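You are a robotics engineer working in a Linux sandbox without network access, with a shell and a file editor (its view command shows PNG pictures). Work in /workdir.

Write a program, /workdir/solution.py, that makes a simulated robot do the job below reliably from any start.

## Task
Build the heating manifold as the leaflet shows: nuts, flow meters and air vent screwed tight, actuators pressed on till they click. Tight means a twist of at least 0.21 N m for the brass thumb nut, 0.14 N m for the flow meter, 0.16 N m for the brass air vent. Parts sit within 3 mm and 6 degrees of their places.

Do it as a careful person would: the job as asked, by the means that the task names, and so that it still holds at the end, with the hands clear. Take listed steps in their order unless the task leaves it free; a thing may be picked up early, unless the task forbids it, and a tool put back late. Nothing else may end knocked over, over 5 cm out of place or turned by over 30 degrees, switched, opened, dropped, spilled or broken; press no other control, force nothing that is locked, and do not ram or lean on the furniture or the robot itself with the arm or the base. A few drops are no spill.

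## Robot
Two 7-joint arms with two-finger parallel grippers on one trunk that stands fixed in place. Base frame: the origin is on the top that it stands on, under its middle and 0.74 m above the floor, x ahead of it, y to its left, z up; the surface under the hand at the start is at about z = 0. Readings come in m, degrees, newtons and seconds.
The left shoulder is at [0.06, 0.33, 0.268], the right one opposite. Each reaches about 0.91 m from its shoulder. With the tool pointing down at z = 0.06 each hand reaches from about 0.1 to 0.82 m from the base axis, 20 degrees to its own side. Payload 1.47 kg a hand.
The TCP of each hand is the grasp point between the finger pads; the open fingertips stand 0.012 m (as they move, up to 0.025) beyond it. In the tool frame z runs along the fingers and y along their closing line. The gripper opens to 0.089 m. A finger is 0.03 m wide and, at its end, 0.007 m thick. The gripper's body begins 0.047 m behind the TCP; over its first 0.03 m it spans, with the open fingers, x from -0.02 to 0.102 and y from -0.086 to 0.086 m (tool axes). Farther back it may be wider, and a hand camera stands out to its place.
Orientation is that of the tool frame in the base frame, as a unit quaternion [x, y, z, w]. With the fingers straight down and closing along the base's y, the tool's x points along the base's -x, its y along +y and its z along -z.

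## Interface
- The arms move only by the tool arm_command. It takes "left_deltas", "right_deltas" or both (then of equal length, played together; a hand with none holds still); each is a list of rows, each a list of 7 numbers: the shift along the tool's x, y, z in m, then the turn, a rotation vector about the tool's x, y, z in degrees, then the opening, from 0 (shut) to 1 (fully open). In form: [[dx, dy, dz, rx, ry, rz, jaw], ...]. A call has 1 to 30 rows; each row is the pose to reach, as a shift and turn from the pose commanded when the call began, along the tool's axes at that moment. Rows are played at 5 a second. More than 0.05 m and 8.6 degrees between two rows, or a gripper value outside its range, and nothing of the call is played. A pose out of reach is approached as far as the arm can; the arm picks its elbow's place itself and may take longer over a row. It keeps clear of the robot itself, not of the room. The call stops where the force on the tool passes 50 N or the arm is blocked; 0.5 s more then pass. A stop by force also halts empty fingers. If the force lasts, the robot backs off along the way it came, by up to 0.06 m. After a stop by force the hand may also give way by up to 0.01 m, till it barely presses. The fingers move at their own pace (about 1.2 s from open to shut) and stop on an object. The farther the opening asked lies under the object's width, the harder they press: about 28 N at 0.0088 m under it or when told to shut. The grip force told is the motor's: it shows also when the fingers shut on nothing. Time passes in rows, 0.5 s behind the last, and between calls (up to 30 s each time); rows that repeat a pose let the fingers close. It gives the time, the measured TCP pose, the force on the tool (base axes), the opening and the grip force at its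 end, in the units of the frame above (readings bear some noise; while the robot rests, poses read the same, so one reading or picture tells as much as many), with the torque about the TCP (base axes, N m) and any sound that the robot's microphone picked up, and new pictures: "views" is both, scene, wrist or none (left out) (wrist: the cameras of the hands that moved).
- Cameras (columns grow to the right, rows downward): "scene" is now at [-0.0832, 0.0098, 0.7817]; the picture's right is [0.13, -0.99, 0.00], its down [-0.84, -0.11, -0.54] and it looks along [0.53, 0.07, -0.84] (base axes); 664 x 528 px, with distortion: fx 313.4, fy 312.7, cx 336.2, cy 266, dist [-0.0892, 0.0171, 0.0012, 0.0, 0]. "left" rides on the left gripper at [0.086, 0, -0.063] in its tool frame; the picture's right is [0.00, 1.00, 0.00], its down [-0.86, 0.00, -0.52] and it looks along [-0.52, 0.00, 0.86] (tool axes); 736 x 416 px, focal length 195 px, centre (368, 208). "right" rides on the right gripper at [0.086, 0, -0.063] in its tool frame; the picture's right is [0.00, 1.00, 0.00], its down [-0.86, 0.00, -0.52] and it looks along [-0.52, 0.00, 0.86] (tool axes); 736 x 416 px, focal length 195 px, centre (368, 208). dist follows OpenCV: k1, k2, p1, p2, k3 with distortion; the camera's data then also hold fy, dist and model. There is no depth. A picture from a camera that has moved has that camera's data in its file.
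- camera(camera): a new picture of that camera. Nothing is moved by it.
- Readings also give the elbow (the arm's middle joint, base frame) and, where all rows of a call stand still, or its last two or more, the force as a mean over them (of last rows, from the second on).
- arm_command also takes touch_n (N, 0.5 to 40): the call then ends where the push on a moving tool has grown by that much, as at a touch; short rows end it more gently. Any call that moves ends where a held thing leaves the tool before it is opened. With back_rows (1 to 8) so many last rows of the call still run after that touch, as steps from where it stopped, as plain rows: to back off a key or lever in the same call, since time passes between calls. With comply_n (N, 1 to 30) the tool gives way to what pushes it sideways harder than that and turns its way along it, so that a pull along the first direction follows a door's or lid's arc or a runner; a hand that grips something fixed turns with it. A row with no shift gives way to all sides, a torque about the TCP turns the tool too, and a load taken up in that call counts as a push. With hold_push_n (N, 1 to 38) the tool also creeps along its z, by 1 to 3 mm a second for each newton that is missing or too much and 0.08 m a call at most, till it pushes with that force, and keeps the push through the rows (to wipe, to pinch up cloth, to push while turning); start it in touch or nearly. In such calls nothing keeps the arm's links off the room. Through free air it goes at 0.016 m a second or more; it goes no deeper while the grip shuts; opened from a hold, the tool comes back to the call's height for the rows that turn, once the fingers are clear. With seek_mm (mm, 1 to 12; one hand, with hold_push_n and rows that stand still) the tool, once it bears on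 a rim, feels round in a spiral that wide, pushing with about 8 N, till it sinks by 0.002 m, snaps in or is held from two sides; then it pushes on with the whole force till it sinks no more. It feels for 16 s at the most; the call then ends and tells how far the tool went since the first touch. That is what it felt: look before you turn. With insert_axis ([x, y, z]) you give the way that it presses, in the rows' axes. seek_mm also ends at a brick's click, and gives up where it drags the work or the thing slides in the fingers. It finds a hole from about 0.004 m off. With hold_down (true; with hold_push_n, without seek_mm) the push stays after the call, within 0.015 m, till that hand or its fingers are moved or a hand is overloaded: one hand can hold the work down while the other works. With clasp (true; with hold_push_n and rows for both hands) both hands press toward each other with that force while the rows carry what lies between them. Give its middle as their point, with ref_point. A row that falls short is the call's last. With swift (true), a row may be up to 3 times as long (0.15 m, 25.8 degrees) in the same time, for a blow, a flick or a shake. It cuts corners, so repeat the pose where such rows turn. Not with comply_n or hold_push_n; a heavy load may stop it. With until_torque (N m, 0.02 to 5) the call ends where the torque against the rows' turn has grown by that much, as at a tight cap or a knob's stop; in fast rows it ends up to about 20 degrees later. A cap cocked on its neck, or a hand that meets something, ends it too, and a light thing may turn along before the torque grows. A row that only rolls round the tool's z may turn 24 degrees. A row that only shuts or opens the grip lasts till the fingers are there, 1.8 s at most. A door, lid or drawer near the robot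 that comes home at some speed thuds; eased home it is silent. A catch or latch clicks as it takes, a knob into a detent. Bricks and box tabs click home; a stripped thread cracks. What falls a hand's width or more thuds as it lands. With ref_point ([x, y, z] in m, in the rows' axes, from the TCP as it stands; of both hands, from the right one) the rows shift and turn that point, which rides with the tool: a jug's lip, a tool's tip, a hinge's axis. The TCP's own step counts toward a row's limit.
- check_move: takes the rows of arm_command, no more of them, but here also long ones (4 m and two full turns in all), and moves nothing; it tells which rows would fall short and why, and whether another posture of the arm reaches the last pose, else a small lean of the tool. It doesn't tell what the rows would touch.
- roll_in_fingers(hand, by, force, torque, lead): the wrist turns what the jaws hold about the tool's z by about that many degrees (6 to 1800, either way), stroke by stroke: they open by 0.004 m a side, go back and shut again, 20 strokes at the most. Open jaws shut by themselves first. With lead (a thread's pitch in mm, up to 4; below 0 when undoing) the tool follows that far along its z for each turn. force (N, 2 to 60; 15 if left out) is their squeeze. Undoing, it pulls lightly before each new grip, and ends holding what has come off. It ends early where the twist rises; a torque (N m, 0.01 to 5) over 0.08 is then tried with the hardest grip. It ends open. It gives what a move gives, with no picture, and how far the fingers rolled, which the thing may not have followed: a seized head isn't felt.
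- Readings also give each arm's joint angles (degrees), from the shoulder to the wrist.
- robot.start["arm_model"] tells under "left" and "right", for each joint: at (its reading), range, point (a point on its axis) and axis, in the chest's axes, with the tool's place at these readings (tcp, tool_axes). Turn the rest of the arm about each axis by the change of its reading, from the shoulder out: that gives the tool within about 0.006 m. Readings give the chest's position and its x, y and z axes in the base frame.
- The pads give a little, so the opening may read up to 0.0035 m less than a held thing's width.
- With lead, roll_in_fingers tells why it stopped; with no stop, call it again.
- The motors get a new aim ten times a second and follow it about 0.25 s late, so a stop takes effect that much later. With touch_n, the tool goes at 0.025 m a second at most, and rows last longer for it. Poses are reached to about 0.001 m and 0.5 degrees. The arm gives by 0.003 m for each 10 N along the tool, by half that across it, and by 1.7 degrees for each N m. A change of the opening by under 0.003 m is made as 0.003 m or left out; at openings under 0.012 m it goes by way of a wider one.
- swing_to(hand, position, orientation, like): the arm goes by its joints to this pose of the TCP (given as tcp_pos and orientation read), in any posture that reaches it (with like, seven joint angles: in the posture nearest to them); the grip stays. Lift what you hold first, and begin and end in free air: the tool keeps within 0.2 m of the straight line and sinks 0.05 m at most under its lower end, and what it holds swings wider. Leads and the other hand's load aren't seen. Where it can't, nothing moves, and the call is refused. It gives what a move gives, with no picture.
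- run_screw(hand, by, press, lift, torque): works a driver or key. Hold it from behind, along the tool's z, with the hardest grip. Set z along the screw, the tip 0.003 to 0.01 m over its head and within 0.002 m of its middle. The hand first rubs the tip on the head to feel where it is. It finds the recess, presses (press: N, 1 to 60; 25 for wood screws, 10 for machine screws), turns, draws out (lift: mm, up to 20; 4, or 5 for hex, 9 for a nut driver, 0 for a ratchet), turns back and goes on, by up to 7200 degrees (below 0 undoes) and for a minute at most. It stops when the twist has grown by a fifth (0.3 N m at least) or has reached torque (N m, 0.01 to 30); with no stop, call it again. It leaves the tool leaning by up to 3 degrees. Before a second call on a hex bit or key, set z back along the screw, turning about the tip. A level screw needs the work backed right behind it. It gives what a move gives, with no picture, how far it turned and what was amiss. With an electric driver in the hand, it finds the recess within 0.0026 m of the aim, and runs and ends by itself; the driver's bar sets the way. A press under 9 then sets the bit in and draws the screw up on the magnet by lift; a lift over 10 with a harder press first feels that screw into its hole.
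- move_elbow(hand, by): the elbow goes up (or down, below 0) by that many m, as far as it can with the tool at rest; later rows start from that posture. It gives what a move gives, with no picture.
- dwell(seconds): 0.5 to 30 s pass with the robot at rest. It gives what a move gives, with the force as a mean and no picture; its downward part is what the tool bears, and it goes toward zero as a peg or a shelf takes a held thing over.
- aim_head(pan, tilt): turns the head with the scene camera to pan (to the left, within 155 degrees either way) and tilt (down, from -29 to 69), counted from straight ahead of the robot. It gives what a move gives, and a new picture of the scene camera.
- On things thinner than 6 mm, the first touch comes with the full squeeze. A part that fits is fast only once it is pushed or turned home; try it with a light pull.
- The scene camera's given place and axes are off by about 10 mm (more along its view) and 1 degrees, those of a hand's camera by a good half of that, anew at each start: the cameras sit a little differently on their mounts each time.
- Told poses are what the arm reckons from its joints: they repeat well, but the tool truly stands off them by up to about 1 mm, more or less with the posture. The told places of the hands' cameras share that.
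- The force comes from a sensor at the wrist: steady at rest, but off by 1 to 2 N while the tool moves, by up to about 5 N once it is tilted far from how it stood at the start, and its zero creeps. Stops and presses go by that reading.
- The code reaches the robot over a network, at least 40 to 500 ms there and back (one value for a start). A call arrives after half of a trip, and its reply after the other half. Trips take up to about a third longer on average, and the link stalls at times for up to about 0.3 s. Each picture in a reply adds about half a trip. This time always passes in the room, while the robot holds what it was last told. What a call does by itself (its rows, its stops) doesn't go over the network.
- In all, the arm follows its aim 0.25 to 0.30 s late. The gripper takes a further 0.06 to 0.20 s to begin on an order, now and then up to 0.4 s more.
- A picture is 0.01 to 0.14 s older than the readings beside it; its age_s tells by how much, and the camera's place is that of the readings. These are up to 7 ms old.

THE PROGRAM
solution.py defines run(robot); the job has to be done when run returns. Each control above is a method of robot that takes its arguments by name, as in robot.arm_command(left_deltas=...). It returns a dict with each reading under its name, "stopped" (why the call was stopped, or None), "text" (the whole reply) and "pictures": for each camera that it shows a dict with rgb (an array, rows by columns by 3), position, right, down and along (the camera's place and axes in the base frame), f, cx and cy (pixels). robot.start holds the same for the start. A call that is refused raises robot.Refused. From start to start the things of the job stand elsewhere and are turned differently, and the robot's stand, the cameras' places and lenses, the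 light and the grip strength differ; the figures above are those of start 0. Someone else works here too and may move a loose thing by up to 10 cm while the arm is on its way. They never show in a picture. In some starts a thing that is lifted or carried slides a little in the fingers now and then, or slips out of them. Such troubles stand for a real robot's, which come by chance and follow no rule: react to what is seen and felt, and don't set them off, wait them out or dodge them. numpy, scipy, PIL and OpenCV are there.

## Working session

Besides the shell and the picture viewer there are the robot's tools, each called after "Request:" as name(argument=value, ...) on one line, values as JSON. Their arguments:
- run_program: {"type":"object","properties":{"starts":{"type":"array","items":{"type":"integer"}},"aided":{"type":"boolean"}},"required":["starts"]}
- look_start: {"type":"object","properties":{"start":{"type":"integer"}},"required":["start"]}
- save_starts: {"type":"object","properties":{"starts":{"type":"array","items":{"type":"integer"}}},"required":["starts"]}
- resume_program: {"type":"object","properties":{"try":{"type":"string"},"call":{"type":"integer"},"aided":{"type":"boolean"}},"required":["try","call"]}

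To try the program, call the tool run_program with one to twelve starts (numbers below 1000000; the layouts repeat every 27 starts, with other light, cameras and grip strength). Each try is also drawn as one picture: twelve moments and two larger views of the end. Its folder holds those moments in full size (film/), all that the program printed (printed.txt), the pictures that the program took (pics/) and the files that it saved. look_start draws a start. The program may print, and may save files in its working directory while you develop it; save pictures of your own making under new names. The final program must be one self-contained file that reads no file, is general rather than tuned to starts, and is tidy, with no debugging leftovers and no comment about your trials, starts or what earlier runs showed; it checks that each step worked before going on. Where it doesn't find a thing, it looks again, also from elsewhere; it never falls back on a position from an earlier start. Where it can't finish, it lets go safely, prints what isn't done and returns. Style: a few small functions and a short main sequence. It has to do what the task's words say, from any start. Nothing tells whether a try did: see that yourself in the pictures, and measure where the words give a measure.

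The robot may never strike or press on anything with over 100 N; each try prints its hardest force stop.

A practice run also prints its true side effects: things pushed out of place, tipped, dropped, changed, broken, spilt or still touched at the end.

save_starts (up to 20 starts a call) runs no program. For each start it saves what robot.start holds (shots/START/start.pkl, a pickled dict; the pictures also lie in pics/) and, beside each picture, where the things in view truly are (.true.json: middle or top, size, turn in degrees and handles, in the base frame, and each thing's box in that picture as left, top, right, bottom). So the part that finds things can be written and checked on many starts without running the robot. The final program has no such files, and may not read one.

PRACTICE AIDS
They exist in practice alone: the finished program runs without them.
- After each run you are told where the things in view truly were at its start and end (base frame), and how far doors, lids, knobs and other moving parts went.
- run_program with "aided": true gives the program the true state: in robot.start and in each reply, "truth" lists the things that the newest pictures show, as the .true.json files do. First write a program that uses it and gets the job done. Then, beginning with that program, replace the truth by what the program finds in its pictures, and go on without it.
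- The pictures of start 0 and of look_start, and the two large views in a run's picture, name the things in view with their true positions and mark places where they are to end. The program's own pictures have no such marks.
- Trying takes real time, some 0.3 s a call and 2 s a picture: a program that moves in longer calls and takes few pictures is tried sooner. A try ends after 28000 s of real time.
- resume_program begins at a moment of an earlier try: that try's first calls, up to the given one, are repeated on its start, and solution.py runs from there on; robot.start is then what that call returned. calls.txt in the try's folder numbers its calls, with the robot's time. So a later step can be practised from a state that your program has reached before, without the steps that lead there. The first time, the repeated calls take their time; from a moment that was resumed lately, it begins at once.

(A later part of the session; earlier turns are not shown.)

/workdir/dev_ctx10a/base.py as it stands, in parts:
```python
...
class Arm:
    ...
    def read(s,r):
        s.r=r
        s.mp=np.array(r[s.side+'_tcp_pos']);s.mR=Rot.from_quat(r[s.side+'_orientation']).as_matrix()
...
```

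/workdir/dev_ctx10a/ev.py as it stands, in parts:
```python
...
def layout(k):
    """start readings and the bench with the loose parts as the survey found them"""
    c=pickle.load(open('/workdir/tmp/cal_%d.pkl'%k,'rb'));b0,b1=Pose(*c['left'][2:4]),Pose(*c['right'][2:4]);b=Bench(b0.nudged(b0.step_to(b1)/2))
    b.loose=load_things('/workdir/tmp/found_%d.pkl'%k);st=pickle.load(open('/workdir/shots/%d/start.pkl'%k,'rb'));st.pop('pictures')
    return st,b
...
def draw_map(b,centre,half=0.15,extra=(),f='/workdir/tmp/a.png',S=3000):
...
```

```bash
cd /workdir; cat dev/p6_job.py; cat tmp/clean.py; cat tmp/mk.py; cat tmp/edit.py
```

```text
# ---------------------------------------------------------------- the job

def slide_on(cell, arm, seat):
    """Brings the held part over its seat and feels it down past the rim."""
    bench, joint = cell.bench, JOINTS[seat.kind]
    turns = range(0, 360, 15) if seat.kind in ROUND else (0, 180) if seat.kind == "strap" else (0,)
    resting = bench.place_of(seat, joint.rest)
    turn = resting.inv() @ plan_approach(bench, arm, resting, arm.held.pose.inv(), arm.width, turns)
    over = lambda height, offset=0.0: (bench.place_of(seat, height) @ turn @ arm.held.pose.inv()).shifted(offset * MM)
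    height = lambda: (arm.pose.p - over(0).p)[2] / MM

    def poke(offset, force):
        up = min(height() + 4, joint.rim + 6)
        arm.follow(arm.line(arm.aim.shifted(Z * max(0, up - height()) * MM)) + [over(up, offset)])
        arm.feel(over(joint.rest - 6, offset), force, 0.003)
        note("poke", offset[:2], height(), (arm.pose.p - over(0).p)[:2] / MM, arm.force)
        return height()

    for first, share in ((0, 0.8), (45, 0.7)):
        arm.rise(max(0, joint.rim + 10 - height()) * MM * bool(first))
        cell.go(arm, over(joint.rim + 18))
        picture = arm.look()
        cell.check_hold(arm, picture)
        cell.track([picture], bench.place_of(seat).p, arm.held.at(picture.tool @ arm.held.pose))
        drop = joint.rim - joint.rest
        limit = poke(5 * unit(over(0).R[:, 1] * [1, 1, 0]), 3) - share * drop if drop < 9 else joint.rest + 6
        for offset in [0 * X] + [1.5 * spin(Z, first + heading) @ X for heading in (0, 180, 90, 270)]:
            if poke(offset, 8) < limit:
                return
    poke(0 * X, 4)
    arm.play([arm.aim] * 10, hold_push_n=8, seek_mm=5, insert_axis=(-arm.aim.R[2]).tolist())
    note("sought", height(), (arm.pose.p - over(0).p)[:2] / MM, tail(arm))
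    if height() > limit:
        raise Trouble(f"the {seat.kind} did not slide onto its seat")


def tail(arm):
    return arm.reply["text"].split("head pan")[1][20:130]


def place(cell, seats):
    """Puts a part on one of the seats; returns that seat."""
    arm = cell.fetch(sorted({seat.kind for seat in seats}))
    checkpoint(cell, "h")
    seat = next(seat for seat in seats if seat.kind == arm.held.kind)
    cell.rolled[seat], arm.snaps = 0.0, 0
    slide_on(cell, arm, seat)
    cell.bench.mount(seat)
    arm.let_go(0.010)
    checkpoint(cell, "s")
    return seat


def inspect(cell, seat):
    """Makes sure that the part sits on its seat; if it does not, it counts as loose again."""
    bench, arm, part = cell.bench, cell.busy, cell.bench.mounted[seat]
    pictures = cell.look_at(arm, part, plan_overhead(arm, part.middle, range(0, 360, 180 if seat.kind in BARS else 15)))
    del bench.mounted[seat]
    cell.track(pictures, part.middle, part)
    record("confirm", part, arm)
    others = bench.others()
    bench.mount(seat)
    part = bench.mounted[seat]
    leeway = (0.0005, 0.0005, 0.002, 1e-5, 1e-5, 1e-5) if seat.kind in ROUND else (0.004, 0.001, 0.002, 0.02, 0.02, 0.05)
    found = fit(identified(part, pictures, others) if seat.kind in BARS else part, pictures, others, leeway, axes=part.pose.R)
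    off, there = part.pose.step_to(found.pose), (np.ravel(likeness(found, pictures, others)) > (0.3, 0.26)).all()
    note("inspect", seen(found), off[:3] / MM, np.degrees(off[3:]), likeness(found, pictures, others))
    askew = (np.abs(off[:3]) > np.array([2 if seat.kind in BARS else 3, 3, 3]) * MM).any() or np.linalg.norm(off[3:]) > np.radians(4)
    if not there or found.kind != seat.kind or askew and seat.kind not in ROUND:
        bench.unmount(seat, *[found] * int(there))
        raise Trouble(f"the {seat.kind} does not sit on its seat")
    bench.mount(seat, off[0] * (seat.kind in BARS))


def reach_over(cell, arm, part, tool, width, spot=(0, 0, 0)):
    """Brings the hand over a spot on a mounted part, turned so that it has room; returns the tool's pose there."""
    goal = plan_approach(cell.bench, arm, part.pose @ Pose(spot), tool, width, range(0, 360, 15), part) @ tool
    cell.go(arm, goal.back(0.05))
    return goal


def touch(cell, arm, part, spot, opening):
    """Feels down onto a spot on a mounted part with the fingertips; returns where the tool should have stopped."""
    arm.opening = opening
    goal = reach_over(cell, arm, part, Pose(Z * fingertip(opening), DOWN), opening, spot)
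    arm.feel(goal.back(-0.008), 4, 0.003)
    return goal


def feel_lips(cell, arm, seat):
    """Makes sure that the strap lies with its lips down; if it does not, it counts as loose again."""
    strap = cell.bench.mounted[seat]
    goal = touch(cell, arm, strap, (0.063, 0, 0.010), 0.0)
    proud = (arm.pose.p - goal.p)[2]
    note("lips", proud / MM)
    arm.rise(0.04)
    if proud > 3 * MM:
        cell.bench.unmount(seat, strap.at(strap.pose @ Pose(Z * 0.010, spin(X, 180))))
        raise Trouble("the strap lies on its back")


def tighten(cell, arm, seat):
    """Screws the part down till it holds well over the twist that counts as tight, twice in a row."""
    part, joint = cell.bench.mounted[seat], JOINTS[seat.kind]
    grasp = min(grasps(seat.kind, Z, True), key=lambda grasp: grasp.cost)
    arm.opening = grasp.width + 0.012
    goal = reach_over(cell, arm, part, grasp.pose, grasp.width)
    travel, holds, rolled = 360 * joint.rest / joint.pitch, 0, 0.0
    if arm.feel(goal, 7) < 2.5 * MM:
        while holds < 2 and rolled < 1.6 * travel:
            why = arm.call("roll_in_fingers", hand=arm.side, by=min(travel, 1800), force=20, torque=1.5 * joint.tight, lead=joint.pitch)
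            arm.aim, arm.opening = arm.pose, arm.width
            note("roll", arm.pose.p / MM, tail(arm))
            rolled += arm.reply["fingers rolled"]
            holds = holds + 1 if why and "torque" in why else 0
            if why and not holds:
                break
    cell.rolled[seat] += rolled
    arm.let_go(0.004)
    if holds < 2 or cell.rolled[seat] < 0.5 * travel:
        arm.failed.append(goal)
        raise Trouble(f"the {seat.kind} did not get tight")


def click_on(cell, arm, seat):
    """Presses on the part's top with the shut fingers, harder and harder and giving way sideways, till it clicks."""
    part = cell.bench.mounted[seat]
    goal = touch(cell, arm, part, Z * part.shape.corners[:, 2].max(), 0.014)
    start, drift = arm.pose.p, 0.0
    for force in range(10, 39, 4):
        if not arm.snaps:
            arm.play([arm.aim.shifted(-drift)] * 6, hold_push_n=force)
            drift = (arm.pose.p - start - 0.15 * MM * arm.force) * [1, 1, 0]
            note("press", force, arm.pose.p / MM, arm.force, drift / MM, tail(arm))
    arm.rise(0.04)
    if not arm.snaps:
        arm.failed.append(goal)
        raise Trouble(f"the {seat.kind} did not click")


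def secure(cell, seat):
    """Checks the part on its seat and makes it fast."""
    joint = JOINTS[seat.kind]
    inspect(cell, seat)
    if seat.kind == "strap":
        feel_lips(cell, cell.busy, seat)
    elif joint.rest:
        (tighten if joint.pitch else click_on)(cell, cell.busy, seat)
        cell.bench.mounted[seat].pose = cell.bench.place_of(seat)
    cell.bench.fast.add(seat)


def carry_out(cell, step, mishaps):
    """Fills the seats of one step of the leaflet, and looks over the parts that merely lie in theirs. After a mishap it first takes stock."""
    bench = cell.bench
    if mishaps:
        cell.recover()
        if mishaps % 4 == 0 or any(seat.kind in bench.missing() for seat in step):
            cell.survey(0.02 * (mishaps % 3 - 1))
    while seats := [seat for seat in step if seat not in bench.fast]:
        checkpoint(cell, -1)
        secure(cell, next((seat for seat in seats if seat in bench.mounted), None) or place(cell, seats))
    for seat in step:
        if not JOINTS[seat.kind].rest:
            inspect(cell, seat)


def persist(action, tries):
    """Calls the action, with the number of mishaps so far, till it works."""
    for mishaps in range(tries):
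        try:
            return action(mishaps)
        except Trouble as trouble:
            note("TROUBLE", trouble)
            if mishaps == tries - 1:
                raise


def run(robot):
    cell = Cell(robot)
    try:
        if not restore(cell):
            persist(lambda mishaps: cell.survey(0.0, cell.calibrate(0.015 * mishaps * (-1) ** mishaps)), 4)
        for step in remaining(LEAFLET):
            persist(functools.partial(carry_out, cell, step), 8 + 2 * len(step))
        print("The manifold is built.")
    except Trouble as trouble:
        print(f"Stopped: {trouble}.")
        print("Not done:", ", ".join(seat.kind for step in LEAFLET for seat in step if not cell.bench or seat not in cell.bench.fast))
        with contextlib.suppress(Trouble):
            persist(lambda _: cell.empty_hands(), 3)
    for arm in cell.arms:
        with contextlib.suppress(Trouble):
            if arm.held:
                arm.feel(arm.aim.shifted(-Z * arm.aim.p[2]), 4)
                arm.let_go()
            persist(lambda _: cell.park(arm), 2)
"""writes the self-contained solution.py: the built source without the development hooks"""
import sys,ast,re;sys.path.insert(0,'/workdir/dev')
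import build
src=build.source();lines=src.split('\n');drop=set()
for node in ast.walk(ast.parse(src)):
    hook=isinstance(node,ast.Expr) and isinstance(node.value,ast.Call) and getattr(node.value.func,'id','') in('note','record','checkpoint')
    if hook: drop|=set(range(node.lineno-1,node.end_lineno))
    if isinstance(node,ast.FunctionDef) and node.name in('note','tail'): drop|=set(range(node.lineno-1,node.end_lineno+2))
s='\n'.join(l for k,l in enumerate(lines) if k not in drop)
def sub(a,b):
    global s
    assert s.count(a)==1,(a,s.count(a));s=s.replace(a,b)
s=re.sub(r'( +)else:\n(?!\1 )','',s)
sub('        if not restore(cell):\n    ','')
sub('remaining(LEAFLET)','LEAFLET')
sub('except Trouble as trouble:\n            if mishaps','except Trouble:\n            if mishaps')
compile(s,'solution.py','exec')
for w in('note(','seen(','record(','checkpoint','restore','remaining','tail('): assert w not in s,w
open(sys.argv[1] if sys.argv[1:] else '/workdir/solution.py','w').write(s);print(len(s.split('\n')),'lines')
"""mk.py [run step] [entry extra-file]: writes the dev wrapper solution.py"""
import sys
a=sys.argv[1:]
res=',resume=(%r,%r)'%(a[0],a[1]) if a and a[0]!='-' else ''
ex=',%r,open(%r).read()'%(a[2],'/workdir/'+a[3]) if len(a)>2 else ''
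open('/workdir/solution.py','w').write("import sys;sys.path.insert(0,'/workdir/dev')\nimport harness\ndef run(robot): harness.launch(robot%s%s)\n"%(ex,res))
def sub(p,pairs):
    s=open(p).read()
    for a,b in pairs:
        assert s.count(a)==1,(p,a,s.count(a))
        s=s.replace(a,b)
    open(p,'w').write(s)
def between(p,a,b,new):
    s=open(p).read();i=s.index(a);j=s.index(b,i) if b else len(s)
    open(p,'w').write(s[:i]+new+s[j:])
```

```bash
cd /workdir; cat dev/harness.py dev/rec.py dev/build.py dev/ev.py dev/view.py; cat tmp/show.py tmp/fin.py tmp/stops.py tmp/cl.py; df -h . | tail -1; du -sh runs
```

```text
"""development wrapper: runs the built source with call logging and notes"""
import sys,time,traceback,pickle,numpy as np
sys.path.insert(0,'/workdir/dev')
from rec import Rec
import build
NAMES={'red bar':'red flow bar','blue bar':'blue return bar','strap':'clamp strap','collar':'red lock collar','nut':'brass thumb nut','meter':'flow meter','vent':'brass air vent','actuator':'white actuator'}
def launch(robot,entry='run',extra='',resume=None):
    src=build.source()+extra;open('src.py','w').write(src)
    g={'__name__':'sol'};exec(compile(src,'src.py','exec'),g)
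    robot=Rec(robot);f=open('notes.txt','w');rf=open('records.pkl','wb')
    def fmt(w):
        if isinstance(w,(np.ndarray,tuple)):
            try: a=np.ravel(w).astype(float);return str(np.round(a,2 if np.abs(a).max()<2 else 1).tolist()).replace(' ','')
            except Exception: pass
        return '%.3g'%w if isinstance(w,float) else str(w).replace('\n',' | ')
    def note(*words): f.write('[%d %.0fs] '%(robot.n,robot.time)+' '.join(map(fmt,words))+'\n');f.flush()
    def seen(t):
        tilt=g['angle'](t.pose.axis,g['Z']);out='%s(%d,%d,%d|%d)'%(t.kind,*np.round(t.middle*1000),round(tilt))
        ts=[u for u in robot.truth if u['name']==NAMES.get(t.kind,t.kind) and np.linalg.norm(u['centre']-t.middle)<0.03]
        if ts:
            u=min(ts,key=lambda u:np.linalg.norm(u['centre']-t.middle));mid=(t.corners.min(0)+t.corners.max(0))/2 if False else t.middle
            out+='{%.1f,%.1f,%.1f|%d}'%(*((u['centre']-mid)*1000),round(u['tilt']-tilt))
        return out
    P=lambda q:(q.p,q.R);T=lambda ts:[(t.kind,*P(t.pose)) for t in ts]
    def snapshot(cell):
        b=cell.bench
        return dict(n=robot.n,model=robot.start['arm_model'],chest=robot.start['chest position'],origin=P(b.origin),base=P(b.base.pose),loose=T(b.loose),
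            mounted={tuple(s):T([t])[0] for s,t in b.mounted.items()},busy=cell.arms.index(cell.busy),dropped=set(cell.astray),done=[tuple(s) for s in b.fast],rolled={tuple(s):r for s,r in cell.rolled.items()},
            arms=[dict(mount=P(a.mount),opening=a.opening,width=a.width,held=a.held and (a.held.kind,*P(a.held.pose),a.held_width,dict(vars(a.grasp),pose=P(a.grasp.pose)))) for a in cell.arms])
    cur=[0];DONE=[[]];CELL=[None]
    def record(label,thing,arm):
        pickle.dump(dict(snapshot(CELL[0]),label=label,thing=T([thing])[0],side=arm.side,index=robot.index),rf);rf.flush()
    def checkpoint(cell,k):
        if isinstance(k,int): note('=== step',len(cell.bench.fast))
        pickle.dump(snapshot(cell),open('state_%d.pkl'%robot.n,'wb'))
    st=pickle.load(open('/workdir/runs/%s/state_%s.pkl'%resume,'rb')) if resume else None
    if st: robot.start=dict(robot.start,arm_model=st['model']);robot.start['chest position']=st['chest'];robot.n=st['n']
    def remaining(steps): return [s for s in steps if not set(s)<=CELL[0].bench.fast]
    def restore(cell):
        CELL[0]=cell
        if not st: return False
        load(g,cell,st)
        return True
    g.update(remaining=remaining,checkpoint=checkpoint,restore=restore,note=note,seen=seen,record=record,ROBOT=robot)
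    try: g[entry](robot)
    except Exception:
        note('EXC',traceback.format_exc());print(traceback.format_exc()[-200:])
    note('end real %.0f cpu %.0f'%(time.time()-robot.t0,time.process_time()))
def load(g,cell,st):
    Pose,Thing=g['Pose'],g['Thing'];b=cell.bench=g['Bench'](Pose(*st['origin']));b.base.pose=Pose(*st['base'])
    b.loose=[Thing(k,Pose(p,R)) for k,p,R in st['loose']];b.mounted={g['Seat'](*s):Thing(k,Pose(p,R)) for s,(k,p,R) in st['mounted'].items()}
    for a,d in zip(cell.arms,st['arms']):
        a.mount=Pose(*d['mount']);a.opening=d['opening'];h=d['held'];a.held,a.held_width,a.grasp=(Thing(h[0],Pose(h[1],h[2])),h[3],g['Grasp'].__new__(g['Grasp'])) if h else (None,0,None)
        if h: vars(a.grasp).update(h[4],pose=Pose(*h[4]['pose']))
    if cell.arms: cell.busy=cell.arms[st['busy']]
    cell.astray=st['dropped'] if isinstance(st['dropped'],set) else set(g['PARTS']) if st['dropped'] else set();b.fast={g['Seat'](*s) for s in st['done']};cell.rolled={s:0. for s in b.mounted};cell.rolled.update({g['Seat'](*s):r for s,r in st.get('rolled',{}).items()})
    for t in b.mounted.values(): t.mounted=True
import pickle,time,os,numpy as np,cv2
LIMIT=7500
class Rec:
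    """development proxy: logs every call; pictures go to files of their own"""
    def __init__(s,robot):
        s._r=robot;s.start=robot.start;s.Refused=robot.Refused;s.n=0;s.time=0;s.truth=[];s.index=-1;s.f=open('calls.pkl','wb');s._dump(('start',{},robot.start));s.t0=time.time()
    def _dump(s,x):
        s.index+=1;name,kw,r=x;pics={}
        for cam,p in (r.get('pictures') or {}).items():
            f='img_%04d_%s.png'%(s.index,cam);cv2.imwrite(f,p['rgb'][...,::-1]);pics[cam]=dict(p,rgb=f)
        pickle.dump((name,kw,dict(r,pictures=pics)),s.f);s.f.flush()
    def __getattr__(s,name):
        fn=getattr(s._r,name)
        def call(**kw):
            if time.time()-s.t0>LIMIT: raise RuntimeError('real time limit')
            try: r=fn(**kw)
            except s.Refused as e:
                s._dump((name,kw,{'refused':str(e)}));raise
            s.n+=1;s.last=r;s.truth=([t for t in r['truth']]+[t for t in s.truth if not any(u['name']==t['name'] and np.linalg.norm(np.subtract(u['centre'],t['centre']))<0.035 for u in r['truth'])])[:60] if name=='camera' and r.get('truth') else s.truth;s.time=r.get('time',s.time);s._dump((name,kw,r));return r
        return call
def calls(path):
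    f=open(path+'/calls.pkl','rb');out=[]
    while True:
        try: out.append(pickle.load(f))
        except EOFError: return out
def picture(path,reply):
    (cam,p),=reply['pictures'].items()
    return dict(p,side=cam,rgb=cv2.imread(path+'/'+p['rgb'])[...,::-1].copy() if isinstance(p['rgb'],str) else p['rgb'])
import glob
def source(): return ''.join(open(f).read() for f in sorted(glob.glob('/workdir/dev/p[0-9]_*.py')))
if __name__=='__main__': open('/workdir/dev/sol.py','w').write(source())
"""offline evaluation helpers; exec'd on top of the built source"""
import sys,time,pickle,os;sys.path.insert(0,'/workdir/dev')
import build,ds,view
exec(build.source())
def seen(t): return '%s(%d,%d,%d|%d)'%(t.kind,*np.round(t.middle*1000),round(angle(t.pose.axis,Z)))
def record(*a): pass
def checkpoint(*a): pass
def setup(k,recal=False):
    d=ds.get(k);f='/workdir/tmp/cal_%d.pkl'%k
    if recal or not os.path.exists(f):
        out={}
        for side,a in(('left',0),('right',4)):
            m,b,miss=calibrate([Picture(p,FULL_OPEN,Pose()) for p in d['pics'][a:a+4]]);out[side]=(m.p,m.R,b.p,b.R,miss)
        pickle.dump(out,open(f,'wb'))
    c=pickle.load(open(f,'rb'));d['cal']=c
    d['pic']=lambda i:Picture(d['pics'][i],FULL_OPEN,Pose(*c[d['pics'][i]['side']][:2]))
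    b0,b1=Pose(*c['left'][2:4]),Pose(*c['right'][2:4]);d['bench']=Bench(b0.nudged(b0.step_to(b1)/2))
    d['nsurvey']=20 if k!=5 else 20
    if d['looks']:
        d['nsurvey']=min(20,len(d['pics']))
    return d
def fake_cell(bench):
    c=Cell.__new__(Cell);c.bench=bench;c.arms=[];c.astray=set();return c
def match(t,truth):
    us=[u for u in truth if u['kind']==t.kind]
    u=min(us,key=lambda u:np.linalg.norm(u['centre']-t.middle)) if us else None
    if u is None or np.linalg.norm(u['centre']-t.middle)>0.03: return None
    return u
def errors(t,u):
    e=(t.middle-u['centre'])*1000;dt=angle(t.pose.axis,Z)-u['tilt'];dy=0
    if t.kind not in ROUND:
        dy=(np.degrees(np.arctan2(t.pose.R[1,0],t.pose.R[0,0]))-u['yaw']+180)%360-180
        if t.kind=='strap': dy=dy%180-90
    return e,dt,dy
def save_things(f,ts): pickle.dump([(t.kind,t.pose.p,t.pose.R) for t in ts],open(f,'wb'))
def load_things(f): return [Thing(k,Pose(p,R)) for k,p,R in pickle.load(open(f,'rb'))]
def pmap(fn,items):
    import multiprocessing as mp
    cv2.setNumThreads(1)
    with mp.get_context('fork').Pool(2) as pool:
        for r in pool.imap(fn,items): yield r
def layout(k):
    """start readings and the bench with the loose parts as the survey found them"""
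    c=pickle.load(open('/workdir/tmp/cal_%d.pkl'%k,'rb'));b0,b1=Pose(*c['left'][2:4]),Pose(*c['right'][2:4]);b=Bench(b0.nudged(b0.step_to(b1)/2))
    b.loose=load_things('/workdir/tmp/found_%d.pkl'%k);st=pickle.load(open('/workdir/shots/%d/start.pkl'%k,'rb'));st.pop('pictures')
    return st,b
class Still:
    Refused=KeyError
    def __init__(s,start): s.start=start
    def dwell(s,**k): return dict(s.start,stopped=None)
def draw_map(b,centre,half=0.15,extra=(),f='/workdir/tmp/a.png',S=3000):
    im=np.full((int(2*half*S),)*2+(3,),235,np.uint8)
    col=dict(steel=(150,150,150),brass=(40,160,200),red=(0,0,220),blue=(220,60,0),black=(20,20,20),white=(255,255,255),grey=(120,120,120),clear=(90,140,140),wood=(90,150,190),plate=(170,160,150))
    g=np.stack(np.meshgrid(np.arange(im.shape[0]),np.arange(im.shape[1]),indexing='ij'),-1)
    P=np.concatenate([centre[:2]+half-g/S,g[...,:1]*0],-1);im[b.ground(P)>.005]=(170,200,170)
    pts=[(p,col[l]) for t in [*b.others(),*extra] for p,l in zip(t.pose(t.shape.points),t.shape.looks) if p[2]<.12]
    for p,c in sorted(pts,key=lambda x:x[0][2]):
        v,u=((centre[:2]+half-p[:2])*S).astype(int);cv2.circle(im,(int(u),int(v)),5,c,-1)
    cv2.imwrite(f,im);return im
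import harness,rec,glob,types
KINDS={v:k for k,v in harness.NAMES.items()}
def records(run,labels):
    """yields (record, cell, pictures newest last, truth) for the records of a run"""
    path='/workdir/runs/'+run;cs=rec.calls(path);f=open(path+'/records.pkl','rb')
    while True:
        try: r=pickle.load(f)
        except EOFError: return
        if r['label'] not in labels: continue
        c=Cell.__new__(Cell);c.arms=[types.SimpleNamespace(side=s) for s in('left','right')];harness.load(globals(),c,r)
        idx=[i for i in range(max(1,r['index']-6),r['index']+1) if cs[i][0]=='camera'][-(1 if r['label']=='hold' else 2):];pics=[];truth=[]
        for i in idx:
            d=rec.picture(path,cs[i][2]);a=c.arms[d['side']=='right']
            w=next(x[2][d['side']+'_grip_width'] for x in cs[i::-1] if d['side']+'_grip_width' in x[2])
            pics.append(Picture(d,w,a.mount));truth+=[dict(t,kind=KINDS.get(t['name'],t['name'])) for t in cs[i][2].get('truth',[])]
        k,p,R=r['thing'];yield r,c,Thing(k,Pose(p,R)),pics,truth
RUNS=lambda pat:[os.path.basename(p) for p in sorted(glob.glob('/workdir/runs/'+pat))]
import cv2,numpy as np
def crop(p,things,centre,half,scale,others=(),draw=True):
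    """zoomed crop of Picture p around world point with outlines of things"""
    c=p.project(np.asarray(centre));M=np.array([[scale,0,(half-c[0])*scale],[0,scale,(half-c[1])*scale]])
    im=cv2.warpAffine(p.rgb[:,:,::-1],M,(int(2*half*scale),)*2,flags=cv2.INTER_CUBIC)
    if draw:
        for t in things:
            _,uv,n=p.outline(t,[o for o in others if o is not t])
            for q in uv@M[:,:2].T+M[:,2]: cv2.circle(im,(int(q[0]*16),int(q[1]*16)),14,(255,0,255),-1,cv2.LINE_AA,4)
    return im
def whole(p,things,scale=1,rows=300,label=True):
    im=cv2.resize(p.rgb[:rows,:,::-1],None,fx=scale,fy=scale,interpolation=cv2.INTER_CUBIC)
    for t in things:
        _,uv,n=p.outline(t,[o for o in things if o is not t])
        for q in (uv+.5)*scale-.5: cv2.circle(im,(int(q[0]*16),int(q[1]*16)),10,(255,0,255),-1,cv2.LINE_AA,4)
        if len(uv) and label: cv2.putText(im,t.kind[:7],tuple(int(v) for v in uv.min(0)*scale),0,0.4,(0,255,255),1)
    return im
def tile(ims,n):
    ims=list(ims)
    while len(ims)%n: ims.append(ims[0]*0)
    return np.vstack([np.hstack(ims[i:i+n]) for i in range(0,len(ims),n)])
"""show.py RUN idx... : tiles pictures of a run (by call number) to tmp/show.png"""
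import sys;sys.path.insert(0,'/workdir/dev')
from rec import calls
import cv2,numpy as np,glob
run=sys.argv[1];want=[int(a) for a in sys.argv[2:]]
cs=calls('/workdir/runs/'+run);k=-1;ims=[]
for n,kw,r in cs:
    k+='refused' not in r
    if k in want and r.get('pictures'):
        for cam,p in r['pictures'].items():
            im=cv2.imread('/workdir/runs/'+run+'/'+p['rgb']);cv2.putText(im,'%d %s'%(k,cam),(5,20),0,0.7,(0,255,255),2);ims.append(im)
while len(ims)%2: ims.append(ims[0]*0)
cv2.imwrite('/workdir/tmp/show.png',np.vstack([np.hstack(ims[i:i+2]) for i in range(0,len(ims),2)]))
"""final truth relative to the nuts' midpoint"""
import sys;sys.path.insert(0,'/workdir/dev')
import rec,glob,numpy as np
np.set_printoptions(precision=1,suppress=True,linewidth=200)
for p in sorted(glob.glob('/workdir/runs/'+sys.argv[1]+'_*')):
    cs=rec.calls(p);T=[x[2]['truth'] for x in cs if x[2].get('truth')]
    if not T: continue
    T=T[-1];n=sorted((np.array(t['centre']) for t in T if 'nut' in t['name']),key=lambda c:c[1])
    if len(n)<2 or min(c[2] for c in n)<.09: continue
    o=(n[0]+n[1])/2*[1,1,0];y=(n[1]-n[0]);y/=np.linalg.norm(y);R=np.array([np.cross(y,[0,0,1]),y,[0,0,1]])
    print(p[-3:],(o*1e3)[:2],'yaw %.1f'%np.degrees(-y[0]),*(R@(np.array(t['centre'])-o)*1e3 for t in T if 'bar' in t['name'] or 'strap' in t['name']))
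import sys,glob,collections,re;sys.path.insert(0,'/workdir/dev')
import rec,numpy as np
for p in sorted(glob.glob('/workdir/runs/%s_*'%sys.argv[1])):
    cs=rec.calls(p);n=0;big=[]
    for name,kw,r in cs[1:]:
        if 'refused' in r: big.append((n,'refused',r['refused'][:50]));continue
        n+=1;s=r.get('stopped') or ''
        f=max([np.linalg.norm(r[k]) for k in r if k.endswith('ft_force')] or [0])
        fs=[float(x) for x in re.findall(r'([\d.]+) N\b',s)]
        if f>40 or fs and max(fs)>25 or 'force' in s and 'touch_n' not in kw: big.append((n,name,round(f),[k for k in kw if 'deltas' not in k],re.sub(r'stopped in row|the force on the tool','',s)[:70]))
    if big: print(p[-3:],*big[:4],sep='\n   ')
import sys;sys.path.insert(0,'/workdir/dev')
from rec import calls
import numpy as np
from scipy.spatial.transform import Rotation
run,a,b=sys.argv[1],int(sys.argv[2]),int(sys.argv[3])
cs=calls('/workdir/runs/'+run);off=int(sys.argv[4]) if len(sys.argv)>4 else 0;k=off-1
for n,kw,r in cs:
    k+='refused' not in r
    if not a<=k<=b or n in('dwell','start'): continue
    side='left' if ('left_deltas' in kw or kw.get('hand')=='left') else 'right'
    kk=' '.join('%s=%s'%(x[:7],len(v) if 'deltas' in x else np.round(v,2).tolist() if isinstance(v,list) else v) for x,v in kw.items())
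    if 'text' in r and 'time' in r and n!='camera':
        R=Rotation.from_quat(r[side+'_orientation']).as_matrix()
        print(k,n[:4],kk,np.round(np.array(r[side+'_tcp_pos'])*1000,1).tolist(),'tilt%.0f'%np.degrees(np.arccos(min(1,-R[2,2]))),'F',r[side+'_ft_force'],'w%.1f'%(1000*r[side+'_grip_width']),'j',np.round(r[side+'_joint angles']).astype(int).tolist(),r['text'].split('head pan')[-1].split(']',1)[1].replace('\n',' ').replace('the force on the tool changed by as much as was asked; the commanded pose now lies on the row\'s line, as far along as the tool got','touch')[:260])
    else: print(k,n[:4],kk,r.get('refused',''))
/dev/vda        252G   13G   70G  15% /
11G	runs
```

```bash
cd /workdir; ls runs/028_start221 | head -30; cut -c1-230 runs/028_start221/notes.txt | sed -n '1,110p'
```

```text
calls.pkl
calls.txt
film
film.png
img_0000_left.png
img_0000_right.png
img_0000_scene.png
img_0006_left.png
img_0009_left.png
img_0011_left.png
img_0013_left.png
img_0017_right.png
img_0020_right.png
img_0022_right.png
img_0024_right.png
img_0027_right.png
img_0031_right.png
img_0033_right.png
img_0036_right.png
img_0038_right.png
img_0040_right.png
img_0045_left.png
img_0049_left.png
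img_0051_left.png
img_0054_left.png
img_0056_left.png
img_0058_left.png
img_0060_left.png
img_0062_left.png
img_0068_left.png
[13 34s] left base [409.1,50.3,15.0] -0.0946 miss 0.335 [6.3,1.5,-6.6]
[24 74s] right base [408.5,50.2,15.0] 0.461 miss 0.313 [3.1,-2.7,-2.5]
[58 153s] found blue bar(410,295,49|0){-2.3,0.4,1.7|0} red bar(387,506,22|96){-1.5,0.1,0.2|0} actuator(504,-425,26|180) strap(275,-96,16|0){-1.7,0.2,0.9|0} actuator(368,-168,29|90){0.3,-0.9,0.7|0} strap(246,193,14|4){0.5,0.6,0.5|-
[58 153s] === step 0
[62 190s] take blue bar(410,295,50|0){-1.9,-0.1,1.4|0} left tilt 0 cost 0 fits 1 spare 16
[68 203s] hold blue bar(411,296,117|0){-2.5,-0.5,0.9|0} 1.73 0.323 31.9
[72 209s] hold blue bar(365,51,98|0){-0.9,1.3,1.3|0} 1.75 0.29 31.9
[72 209s] track [0.01,-0.05] -0.215 base [408.8,50.1] [0.57,0.5]
[74 215s] poke [0.0,0.0] -0.664 [0.02,-0.31] [0.6,0.0,-4.9]
[80 224s] track [0.22,0.65] -0.0851 base [409.0,50.6] [0.76,0.59]
[80 224s] inspect blue bar(365,52,60|3){-1.3,-0.6,1.0|-3} [-0.91,1.29,-0.5] [2.6,-0.1,-0.1] [1.38,0.49]
[80 224s] === step 1
[87 247s] take red bar(386,506,22|94){-0.5,0.3,-0.2|2} left tilt 4 cost 74 fits 0 spare 16
[93 260s] hold red bar(386,509,90|93){-1.5,-0.1,0.3|3} 1.39 0.297 68.4
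[101 277s] hold red bar(311,7,151|54){-0.3,-0.6,0.9|1} 1.59 0.31 68.4
[101 277s] pass red bar(311,6,152|54){-0.1,-0.1,0.4|1} -> red bar(312,5,152|53){-1.2,0.7,0.1|2} [1.63,0.39]
[109 295s] hold red bar(313,5,151|54){-2.0,0.7,-1.0|0} 1.38 0.159 32.3
[114 306s] hold red bar(454,50,99|0){-0.8,1.2,-1.1|1} 1.17 0.19 31.9
[114 306s] track [-0.56,-0.5] 0.48 base [408.4,49.8] [-0.06,0.22]
[116 312s] poke [0.0,0.0] 0.474 [0.46,0.17] [-0.5,0.0,-5.6]
[126 338s] track [-0.01,-0.8] 0.0706 base [408.4,48.9] [0.25,0.59]
[126 338s] inspect red bar(455,52,61|0){-0.6,0.2,0.1|0} [-2.5,1.2,0.4] [0.27,0.12,0.01] [1.56,0.52]
[126 338s] TROUBLE the red bar does not sit on its seat
[130 345s] === step 1
[136 360s] take red bar(455,51,61|0){-0.7,0.6,-0.3|0} left tilt 0 cost 0 fits 1 spare 16
[142 374s] hold red bar(456,52,130|0){-1.6,0.9,-1.0|0} 1.78 0.423 31.9
[145 377s] hold red bar(454,49,98|0){-0.9,0.8,-0.4|0} 1.73 0.426 31.9
[145 377s] track [-0.08,1.23] -0.224 base [408.3,50.3] [0.21,0.31]
[147 382s] poke [0.0,0.0] 0.948 [0.36,-0.72] [0.0,0.5,-4.8]
[156 401s] track [0.78,0.08] -0.302 base [409.1,50.6] [0.15,0.55]
[156 401s] inspect red bar(455,51,61|0){-0.9,-0.1,0.4|0} [-0.6,0.77,0.05] [-0.23,-0.2,0.1] [1.48,0.49]
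[160 407s] track [0.49,-0.66] 0.000332 base [409.6,50.0] [0.16,0.5]
[160 407s] inspect red bar(454,50,61|2){-0.2,0.5,0.4|-2} [-0.6,-0.41,0.14] [-1.56,-0.15,0.03] [1.43,0.49]
[164 413s] track [-0.28,-0.19] -0.0603 base [409.3,49.7] [0.1,0.49]
[164 413s] inspect blue bar(365,51,60|1){-0.8,0.4,1.2|-1} [-0.78,0.46,-0.71] [-0.28,0.51,-0.11] [1.26,0.45]
[164 413s] === step 2
[171 430s] take strap(273,-95,16|0){-0.1,-0.7,0.5|0} right tilt 0 cost 0 fits 1 spare 16
[177 442s] hold strap(273,-95,84|0){-0.2,-0.8,-0.4|0} 1.81 0.412 20
[179 447s] TROUBLE the strap slipped
[187 456s] === step 2
[194 478s] take strap(385,88,97|85){-3.1,-1.6,-7.6|48} left tilt 6 cost 98 fits 0 spare 16
[197 487s] short 1.61 width 0 10
[197 487s] TROUBLE the fingers did not close on the strap
[205 496s] === step 2
[209 511s] gone strap(388,80,95|90){-4.8,10.1,-6.9|65} [0.72,0.03]
[213 526s] gone strap(428,114,25|90) [0.26,0.3]
[217 537s] take strap(246,194,17|0){0.8,-0.3,-2.6|3} left tilt 0 cost 21 fits 1 spare 16
[223 552s] hold strap(247,195,84|0){-0.6,0.2,-2.4|2} 1.78 0.374 20
[226 556s] hold strap(410,137,123|0){-0.5,-0.4,-2.2|3} 1.89 0.199 20
[226 556s] track [-1.05,1.32] 0.285 base [408.7,51.0] [1.14,0.42] [1.05,0.45] [0.9,0.28]
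[228 563s] poke [0.0,0.0] 1.4 [0.44,0.29] [0.3,0.4,0.3]
[234 570s] track [0.4,0.21] -0.184 base [408.8,51.2] [1.07,0.54] [1.26,0.45] [0.9,0.28]
[234 570s] inspect strap(409,140,81|0){0.2,-1.2,-0.5|1} [-0.09,0.93,0.53] [0.0,-0.32,0.37] [1.98,0.5]
[236 579s] lips -0.362
[237 581s] === step 3
[237 581s] TROUBLE no strap was found that can be taken
[249 602s] === step 3
[249 602s] TROUBLE the strap cannot be got at
[288 697s] found actuator(504,-424,26|180) actuator(368,-168,29|90){0.0,-1.5,1.1|0} actuator(570,-342,30|90) vent(481,-198,24|90){-1.2,-0.7,1.2|0} red thermometer(503,-267,24|0){-0.4,-1.5,0.5|0} collar(201,-287,11|24){-1.4,0.3,1.6
[288 697s] === step 3
[288 697s] TROUBLE no strap was found that can be taken
[338 840s] found actuator(505,-424,25|180) actuator(368,-168,29|90){0.3,-1.0,0.8|0} actuator(570,-341,29|90) red thermometer(503,-267,24|0){-0.4,-1.2,0.7|0} vent(481,-198,24|90){-1.1,-1.0,1.3|0} collar(421,-377,15|0){-0.9,-0.1,0.6
[338 840s] === step 3
[342 875s] take strap(383,89,82|15){-0.4,0.5,5.8|142} left tilt 3 cost 155 fits 0 spare 16
[348 887s] hold strap(382,92,150|15){-0.1,0.5,6.8|147} 1.86 0.375 20
[352 899s] laid down strap(244,0,16|0)
[360 918s] take strap(244,1,17|0){-1.0,-0.9,0.5|180} right tilt 0 cost 6 fits 1 spare 16
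[366 930s] hold strap(245,1,85|0){-0.7,-0.1,0.2|180} 1.76 0.345 20
[369 934s] hold strap(409,-37,124|0){-1.3,0.2,-0.8|180} 1.85 0.364 20
[369 934s] track [0.37,-0.68] 0.516 base [408.4,50.6] [0.68,0.62] [1.64,0.46] [1.41,0.37]
[371 940s] poke [0.0,0.0] 4.91 [0.71,0.33] [0.2,0.3,0.5]
[377 946s] track [-0.09,0.38] 0.155 base [408.1,50.9] [0.79,0.58] [1.52,0.45] [1.26,0.37]
[377 946s] inspect strap(409,-36,80|1){-0.2,-0.5,5.5|179} [0.25,0.57,-0.46] [-0.36,-0.64,-0.55] [1.99,0.47]
[379 955s] lips 4.74
[380 956s] TROUBLE the strap lies on its back
[384 962s] === step 3
[388 966s] gone strap(409,-37,85|180){-0.0,0.0,-0.0|0} [0.14,0.5]
[388 966s] TROUBLE no strap was found that can be taken
[396 981s] === step 3
[404 1006s] gone strap(469,44,27|90) [0.01,0.71]
[404 1006s] TROUBLE no strap was found that can be taken
[458 1126s] found actuator(504,-424,26|180) actuator(368,-168,29|90){-0.0,-1.0,0.8|0} actuator(570,-341,30|90) red thermometer(504,-267,24|0){-0.5,-1.1,0.6|0} vent(481,-198,24|90){-1.4,-0.9,1.2|0} collar(399,-298,16|0){-1.1,0.0,0.
[458 1126s] === step 3
[458 1126s] TROUBLE no strap was found that can be taken
[507 1267s] found actuator(504,-424,26|180) actuator(368,-167,29|90){0.3,-1.9,1.2|0} actuator(570,-341,30|90) vent(481,-198,24|90){-1.0,-0.6,1.2|0} red thermometer(508,-266,23|16){-5.1,-2.2,1.9|-16} collar(421,-377,16|0){-1.0,-0.1
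[507 1267s] === step 3
[507 1267s] TROUBLE no strap was found that can be taken
[558 1409s] found actuator(504,-424,26|180) actuator(368,-167,29|90){-0.0,-1.8,1.1|0} actuator(570,-342,30|90) vent(481,-198,24|90){-1.0,-1.0,1.3|0} red thermometer(503,-266,24|0){-0.3,-1.8,0.6|0} collar(202,-287,11|23){-1.6,0.1,1
[558 1409s] === step 3
[558 1409s] TROUBLE no strap was found that can be taken
[608 1552s] found actuator(505,-425,26|180) actuator(368,-168,29|90){-0.0,-0.9,0.7|0} actuator(570,-341,30|90) red thermometer(503,-267,24|0){-0.4,-1.1,0.6|0} vent(481,-198,24|90){-1.3,-1.0,1.2|0} collar(421,-377,15|0){-1.0,-0.1,0
[608 1552s] === step 3
[608 1552s] TROUBLE no strap was found that can be taken
[614 1594s] end real 2140 cpu 531
```

```bash
cd /workdir; python3 tmp/show.py 028_start221 185 187 192 194 211 213 386 388
```

```text
(no output)
```

View /workdir/tmp/show.png

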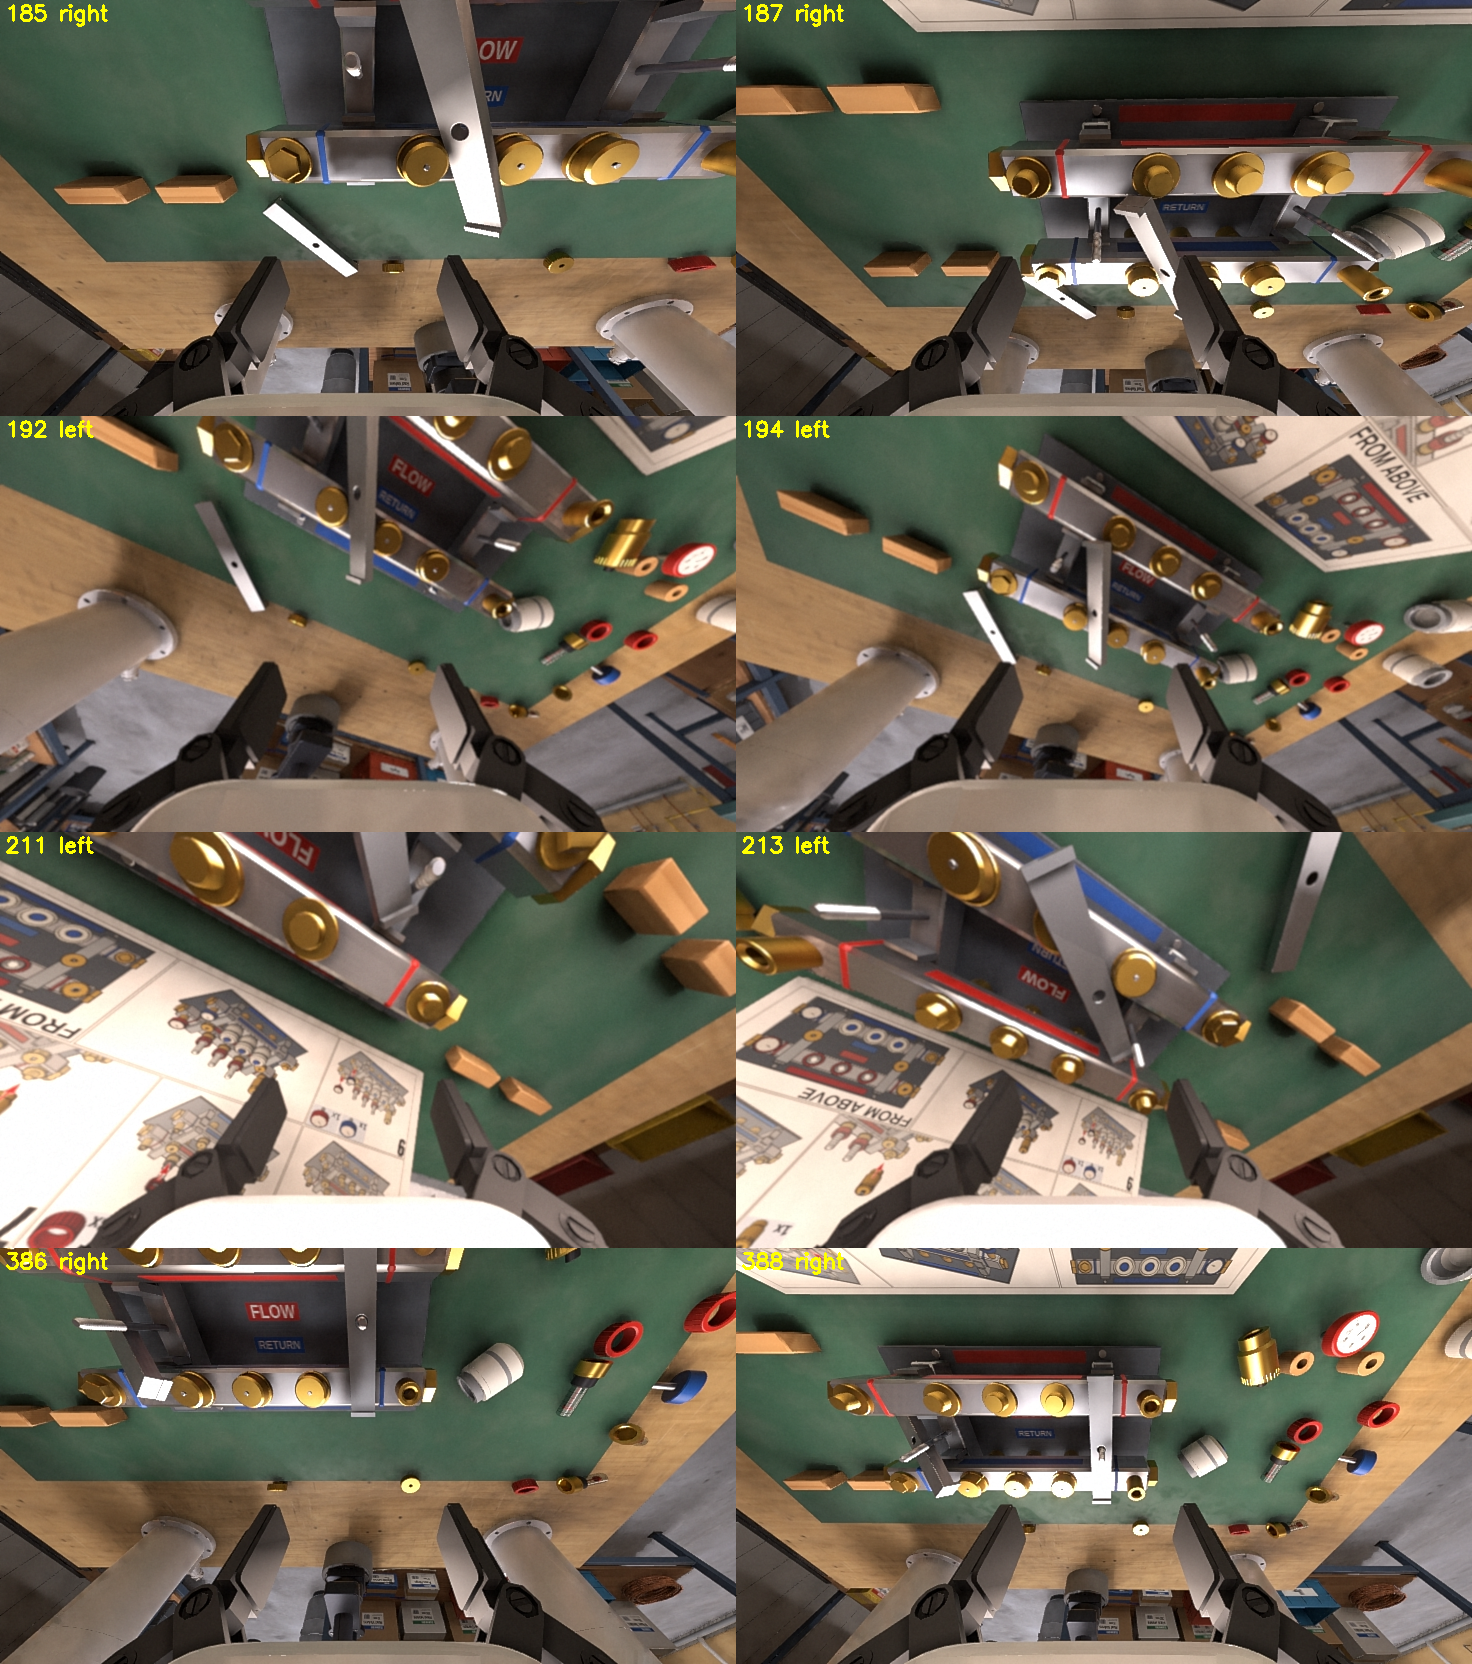

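```bash
cd /workdir; for r in 023_start138 025_start165 027_start192 028_start219; do echo $r; grep -E "blue bar|TROUBLE" runs/$r/notes.txt | grep -v found | head -12 | cut -c1-200; done; python3 - <<'E'
exec(open('/workdir/dev/ev.py').read())
st,b=layout(3)
t=[t for t in b.loose if t.kind=='blue bar'][0]
draw_map(b,t.middle,0.22,S=1800)
print(t.middle,t.pose.R.round(2))
E
```

```text
023_start138
[77 197s] take blue bar(260,223,30|84){-0.6,-1.0,-0.3|-2} left tilt 6 cost 126 fits 0 spare 16
[83 208s] hold blue bar(259,228,100|84){-0.7,0.2,-0.1|-1} [1.83,0.39] 67.1
[89 221s] pass blue bar(272,2,132|45){-0.2,-0.6,-1.4|-1} -> blue bar(273,1,132|45){-0.7,0.0,-0.6|-1} [1.84,0.38]
[96 233s] hold blue bar(273,1,131|45){-0.9,1.1,-0.6|-1} [1.84,0.0] 31.9
[98 238s] hold blue bar(313,49,95|0){0.5,-0.9,-0.7|1} [1.81,0.0] 31.9
[108 254s] inspect blue bar(312,51,61|0){0.3,-1.2,0.5|0} 0 [-1.39,-0.63] 0.0219 [1.82,0.5] [0.5]
[134 307s] TROUBLE the strap did not slide onto its seat
[166 361s] TROUBLE the strap did not slide onto its seat
[339 931s] TROUBLE the meter does not sit on its seat
[388 1030s] TROUBLE the meter did not slide onto its seat
[469 1161s] TROUBLE no good hold was had on a meter
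[547 1284s] TROUBLE no good hold was had on a meter
025_start165
[83 235s] take blue bar(260,221,29|83){-0.6,0.9,0.7|-1} left tilt 43 cost 348 fits 0 spare 9
[89 252s] TROUBLE the blue bar slipped
[110 289s] take blue bar(250,176,38|89){-0.3,0.8,1.1|1} left tilt 3 cost 73 fits 0 spare 16
[116 302s] hold blue bar(252,177,106|89){0.4,0.4,0.7|1} 1.81 0.409 69.9
[124 316s] hold blue bar(247,6,127|47){-0.4,1.5,0.2|1} 1.83 0.379 69.9
[124 316s] pass blue bar(247,6,127|47){-0.3,1.1,-0.0|1} -> blue bar(248,6,128|47){-0.5,1.0,-0.5|1} [1.76,0.38]
[132 330s] hold blue bar(247,7,125|46){-0.2,0.4,-0.1|1} 1.39 0.197 32
[136 339s] hold blue bar(312,49,99|0){-0.3,0.6,-1.1|1} 1.4 0.172 32
[144 350s] inspect blue bar(314,49,60|1){-1.1,0.2,0.5|-1} [0.52,0.81,-0.05] [0.56,0.11,-0.24] [1.84,0.46]
[176 399s] inspect blue bar(313,48,62|1){-0.3,1.1,-0.7|-1} [1.0,0.51,1.22] [-0.05,-0.5,-0.17] [1.79,0.46]
[581 1715s] TROUBLE the left arm was held up: it fell short
[585 1719s] TROUBLE the left arm was held up: it fell short
027_start192
[84 249s] take blue bar(259,221,29|83){-0.5,0.9,0.9|-1} left tilt 43 cost 347 fits 0 spare 9
[90 264s] TROUBLE the blue bar slipped
[103 296s] take blue bar(254,181,38|89){1.2,0.9,1.4|1} left tilt 3 cost 73 fits 0 spare 16
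[109 308s] hold blue bar(255,181,105|89){1.1,1.1,1.7|1} 1.73 0.364 70
[110 310s] TROUBLE the blue bar slipped
[123 341s] take blue bar(267,247,38|53){0.7,1.9,2.5|-4} left tilt 38 cost 116 fits 1 spare 16
[129 356s] TROUBLE the blue bar slipped
[168 438s] push blue bar(256,334,45|127){0.8,0.6,1.1|0} [-5.5,-31.1,-0.0]
[181 467s] push blue bar(256,334,45|128){1.1,1.1,1.0|-1} [-30.0,-51.8,0.2]
[193 493s] push blue bar(256,334,44|128){1.3,1.1,1.7|0} [-29.5,-52.2,-0.1]
[205 518s] push blue bar(256,334,45|127){1.3,0.9,1.2|1} [-29.8,-52.2,-0.1]
[357 1008s] take blue bar(256,336,45|58){0.9,-1.7,1.0|69} left tilt 43 cost 119 fits 1 spare 16
028_start219
[89 268s] take blue bar(259,221,31|82){-0.3,0.8,-0.9|0} left tilt 8 cost 139 fits 0 spare 16
[95 283s] hold blue bar(258,226,96|83){2.5,-2.5,-14.8|0} 1.21 0.0527 67.5
[103 299s] hold blue bar(265,1,114|47){2.2,-9.5,-10.2|1} 1.22 0.0392 67.5
[103 299s] pass blue bar(266,4,116|47){1.3,-11.7,-11.7|1} -> blue bar(265,2,116|47){2.3,-9.7,-12.0|1} [1.2,0.06]
[105 302s] TROUBLE the fingers did not close on the blue bar
[112 314s] TROUBLE there is no room to lay the blue bar down
[115 321s] TROUBLE there is no room to lay the blue bar down
[118 327s] TROUBLE there is no room to lay the blue bar down
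[121 333s] TROUBLE there is no room to lay the blue bar down
[124 339s] TROUBLE there is no room to lay the blue bar down
[127 345s] TROUBLE there is no room to lay the blue bar down
[130 352s] TROUBLE there is no room to lay the blue bar down
[0.25921282 0.22264217 0.02985857] [[-0.97  0.   -0.23]
 [ 0.23 -0.08 -0.97]
 [-0.02 -1.    0.08]]
```

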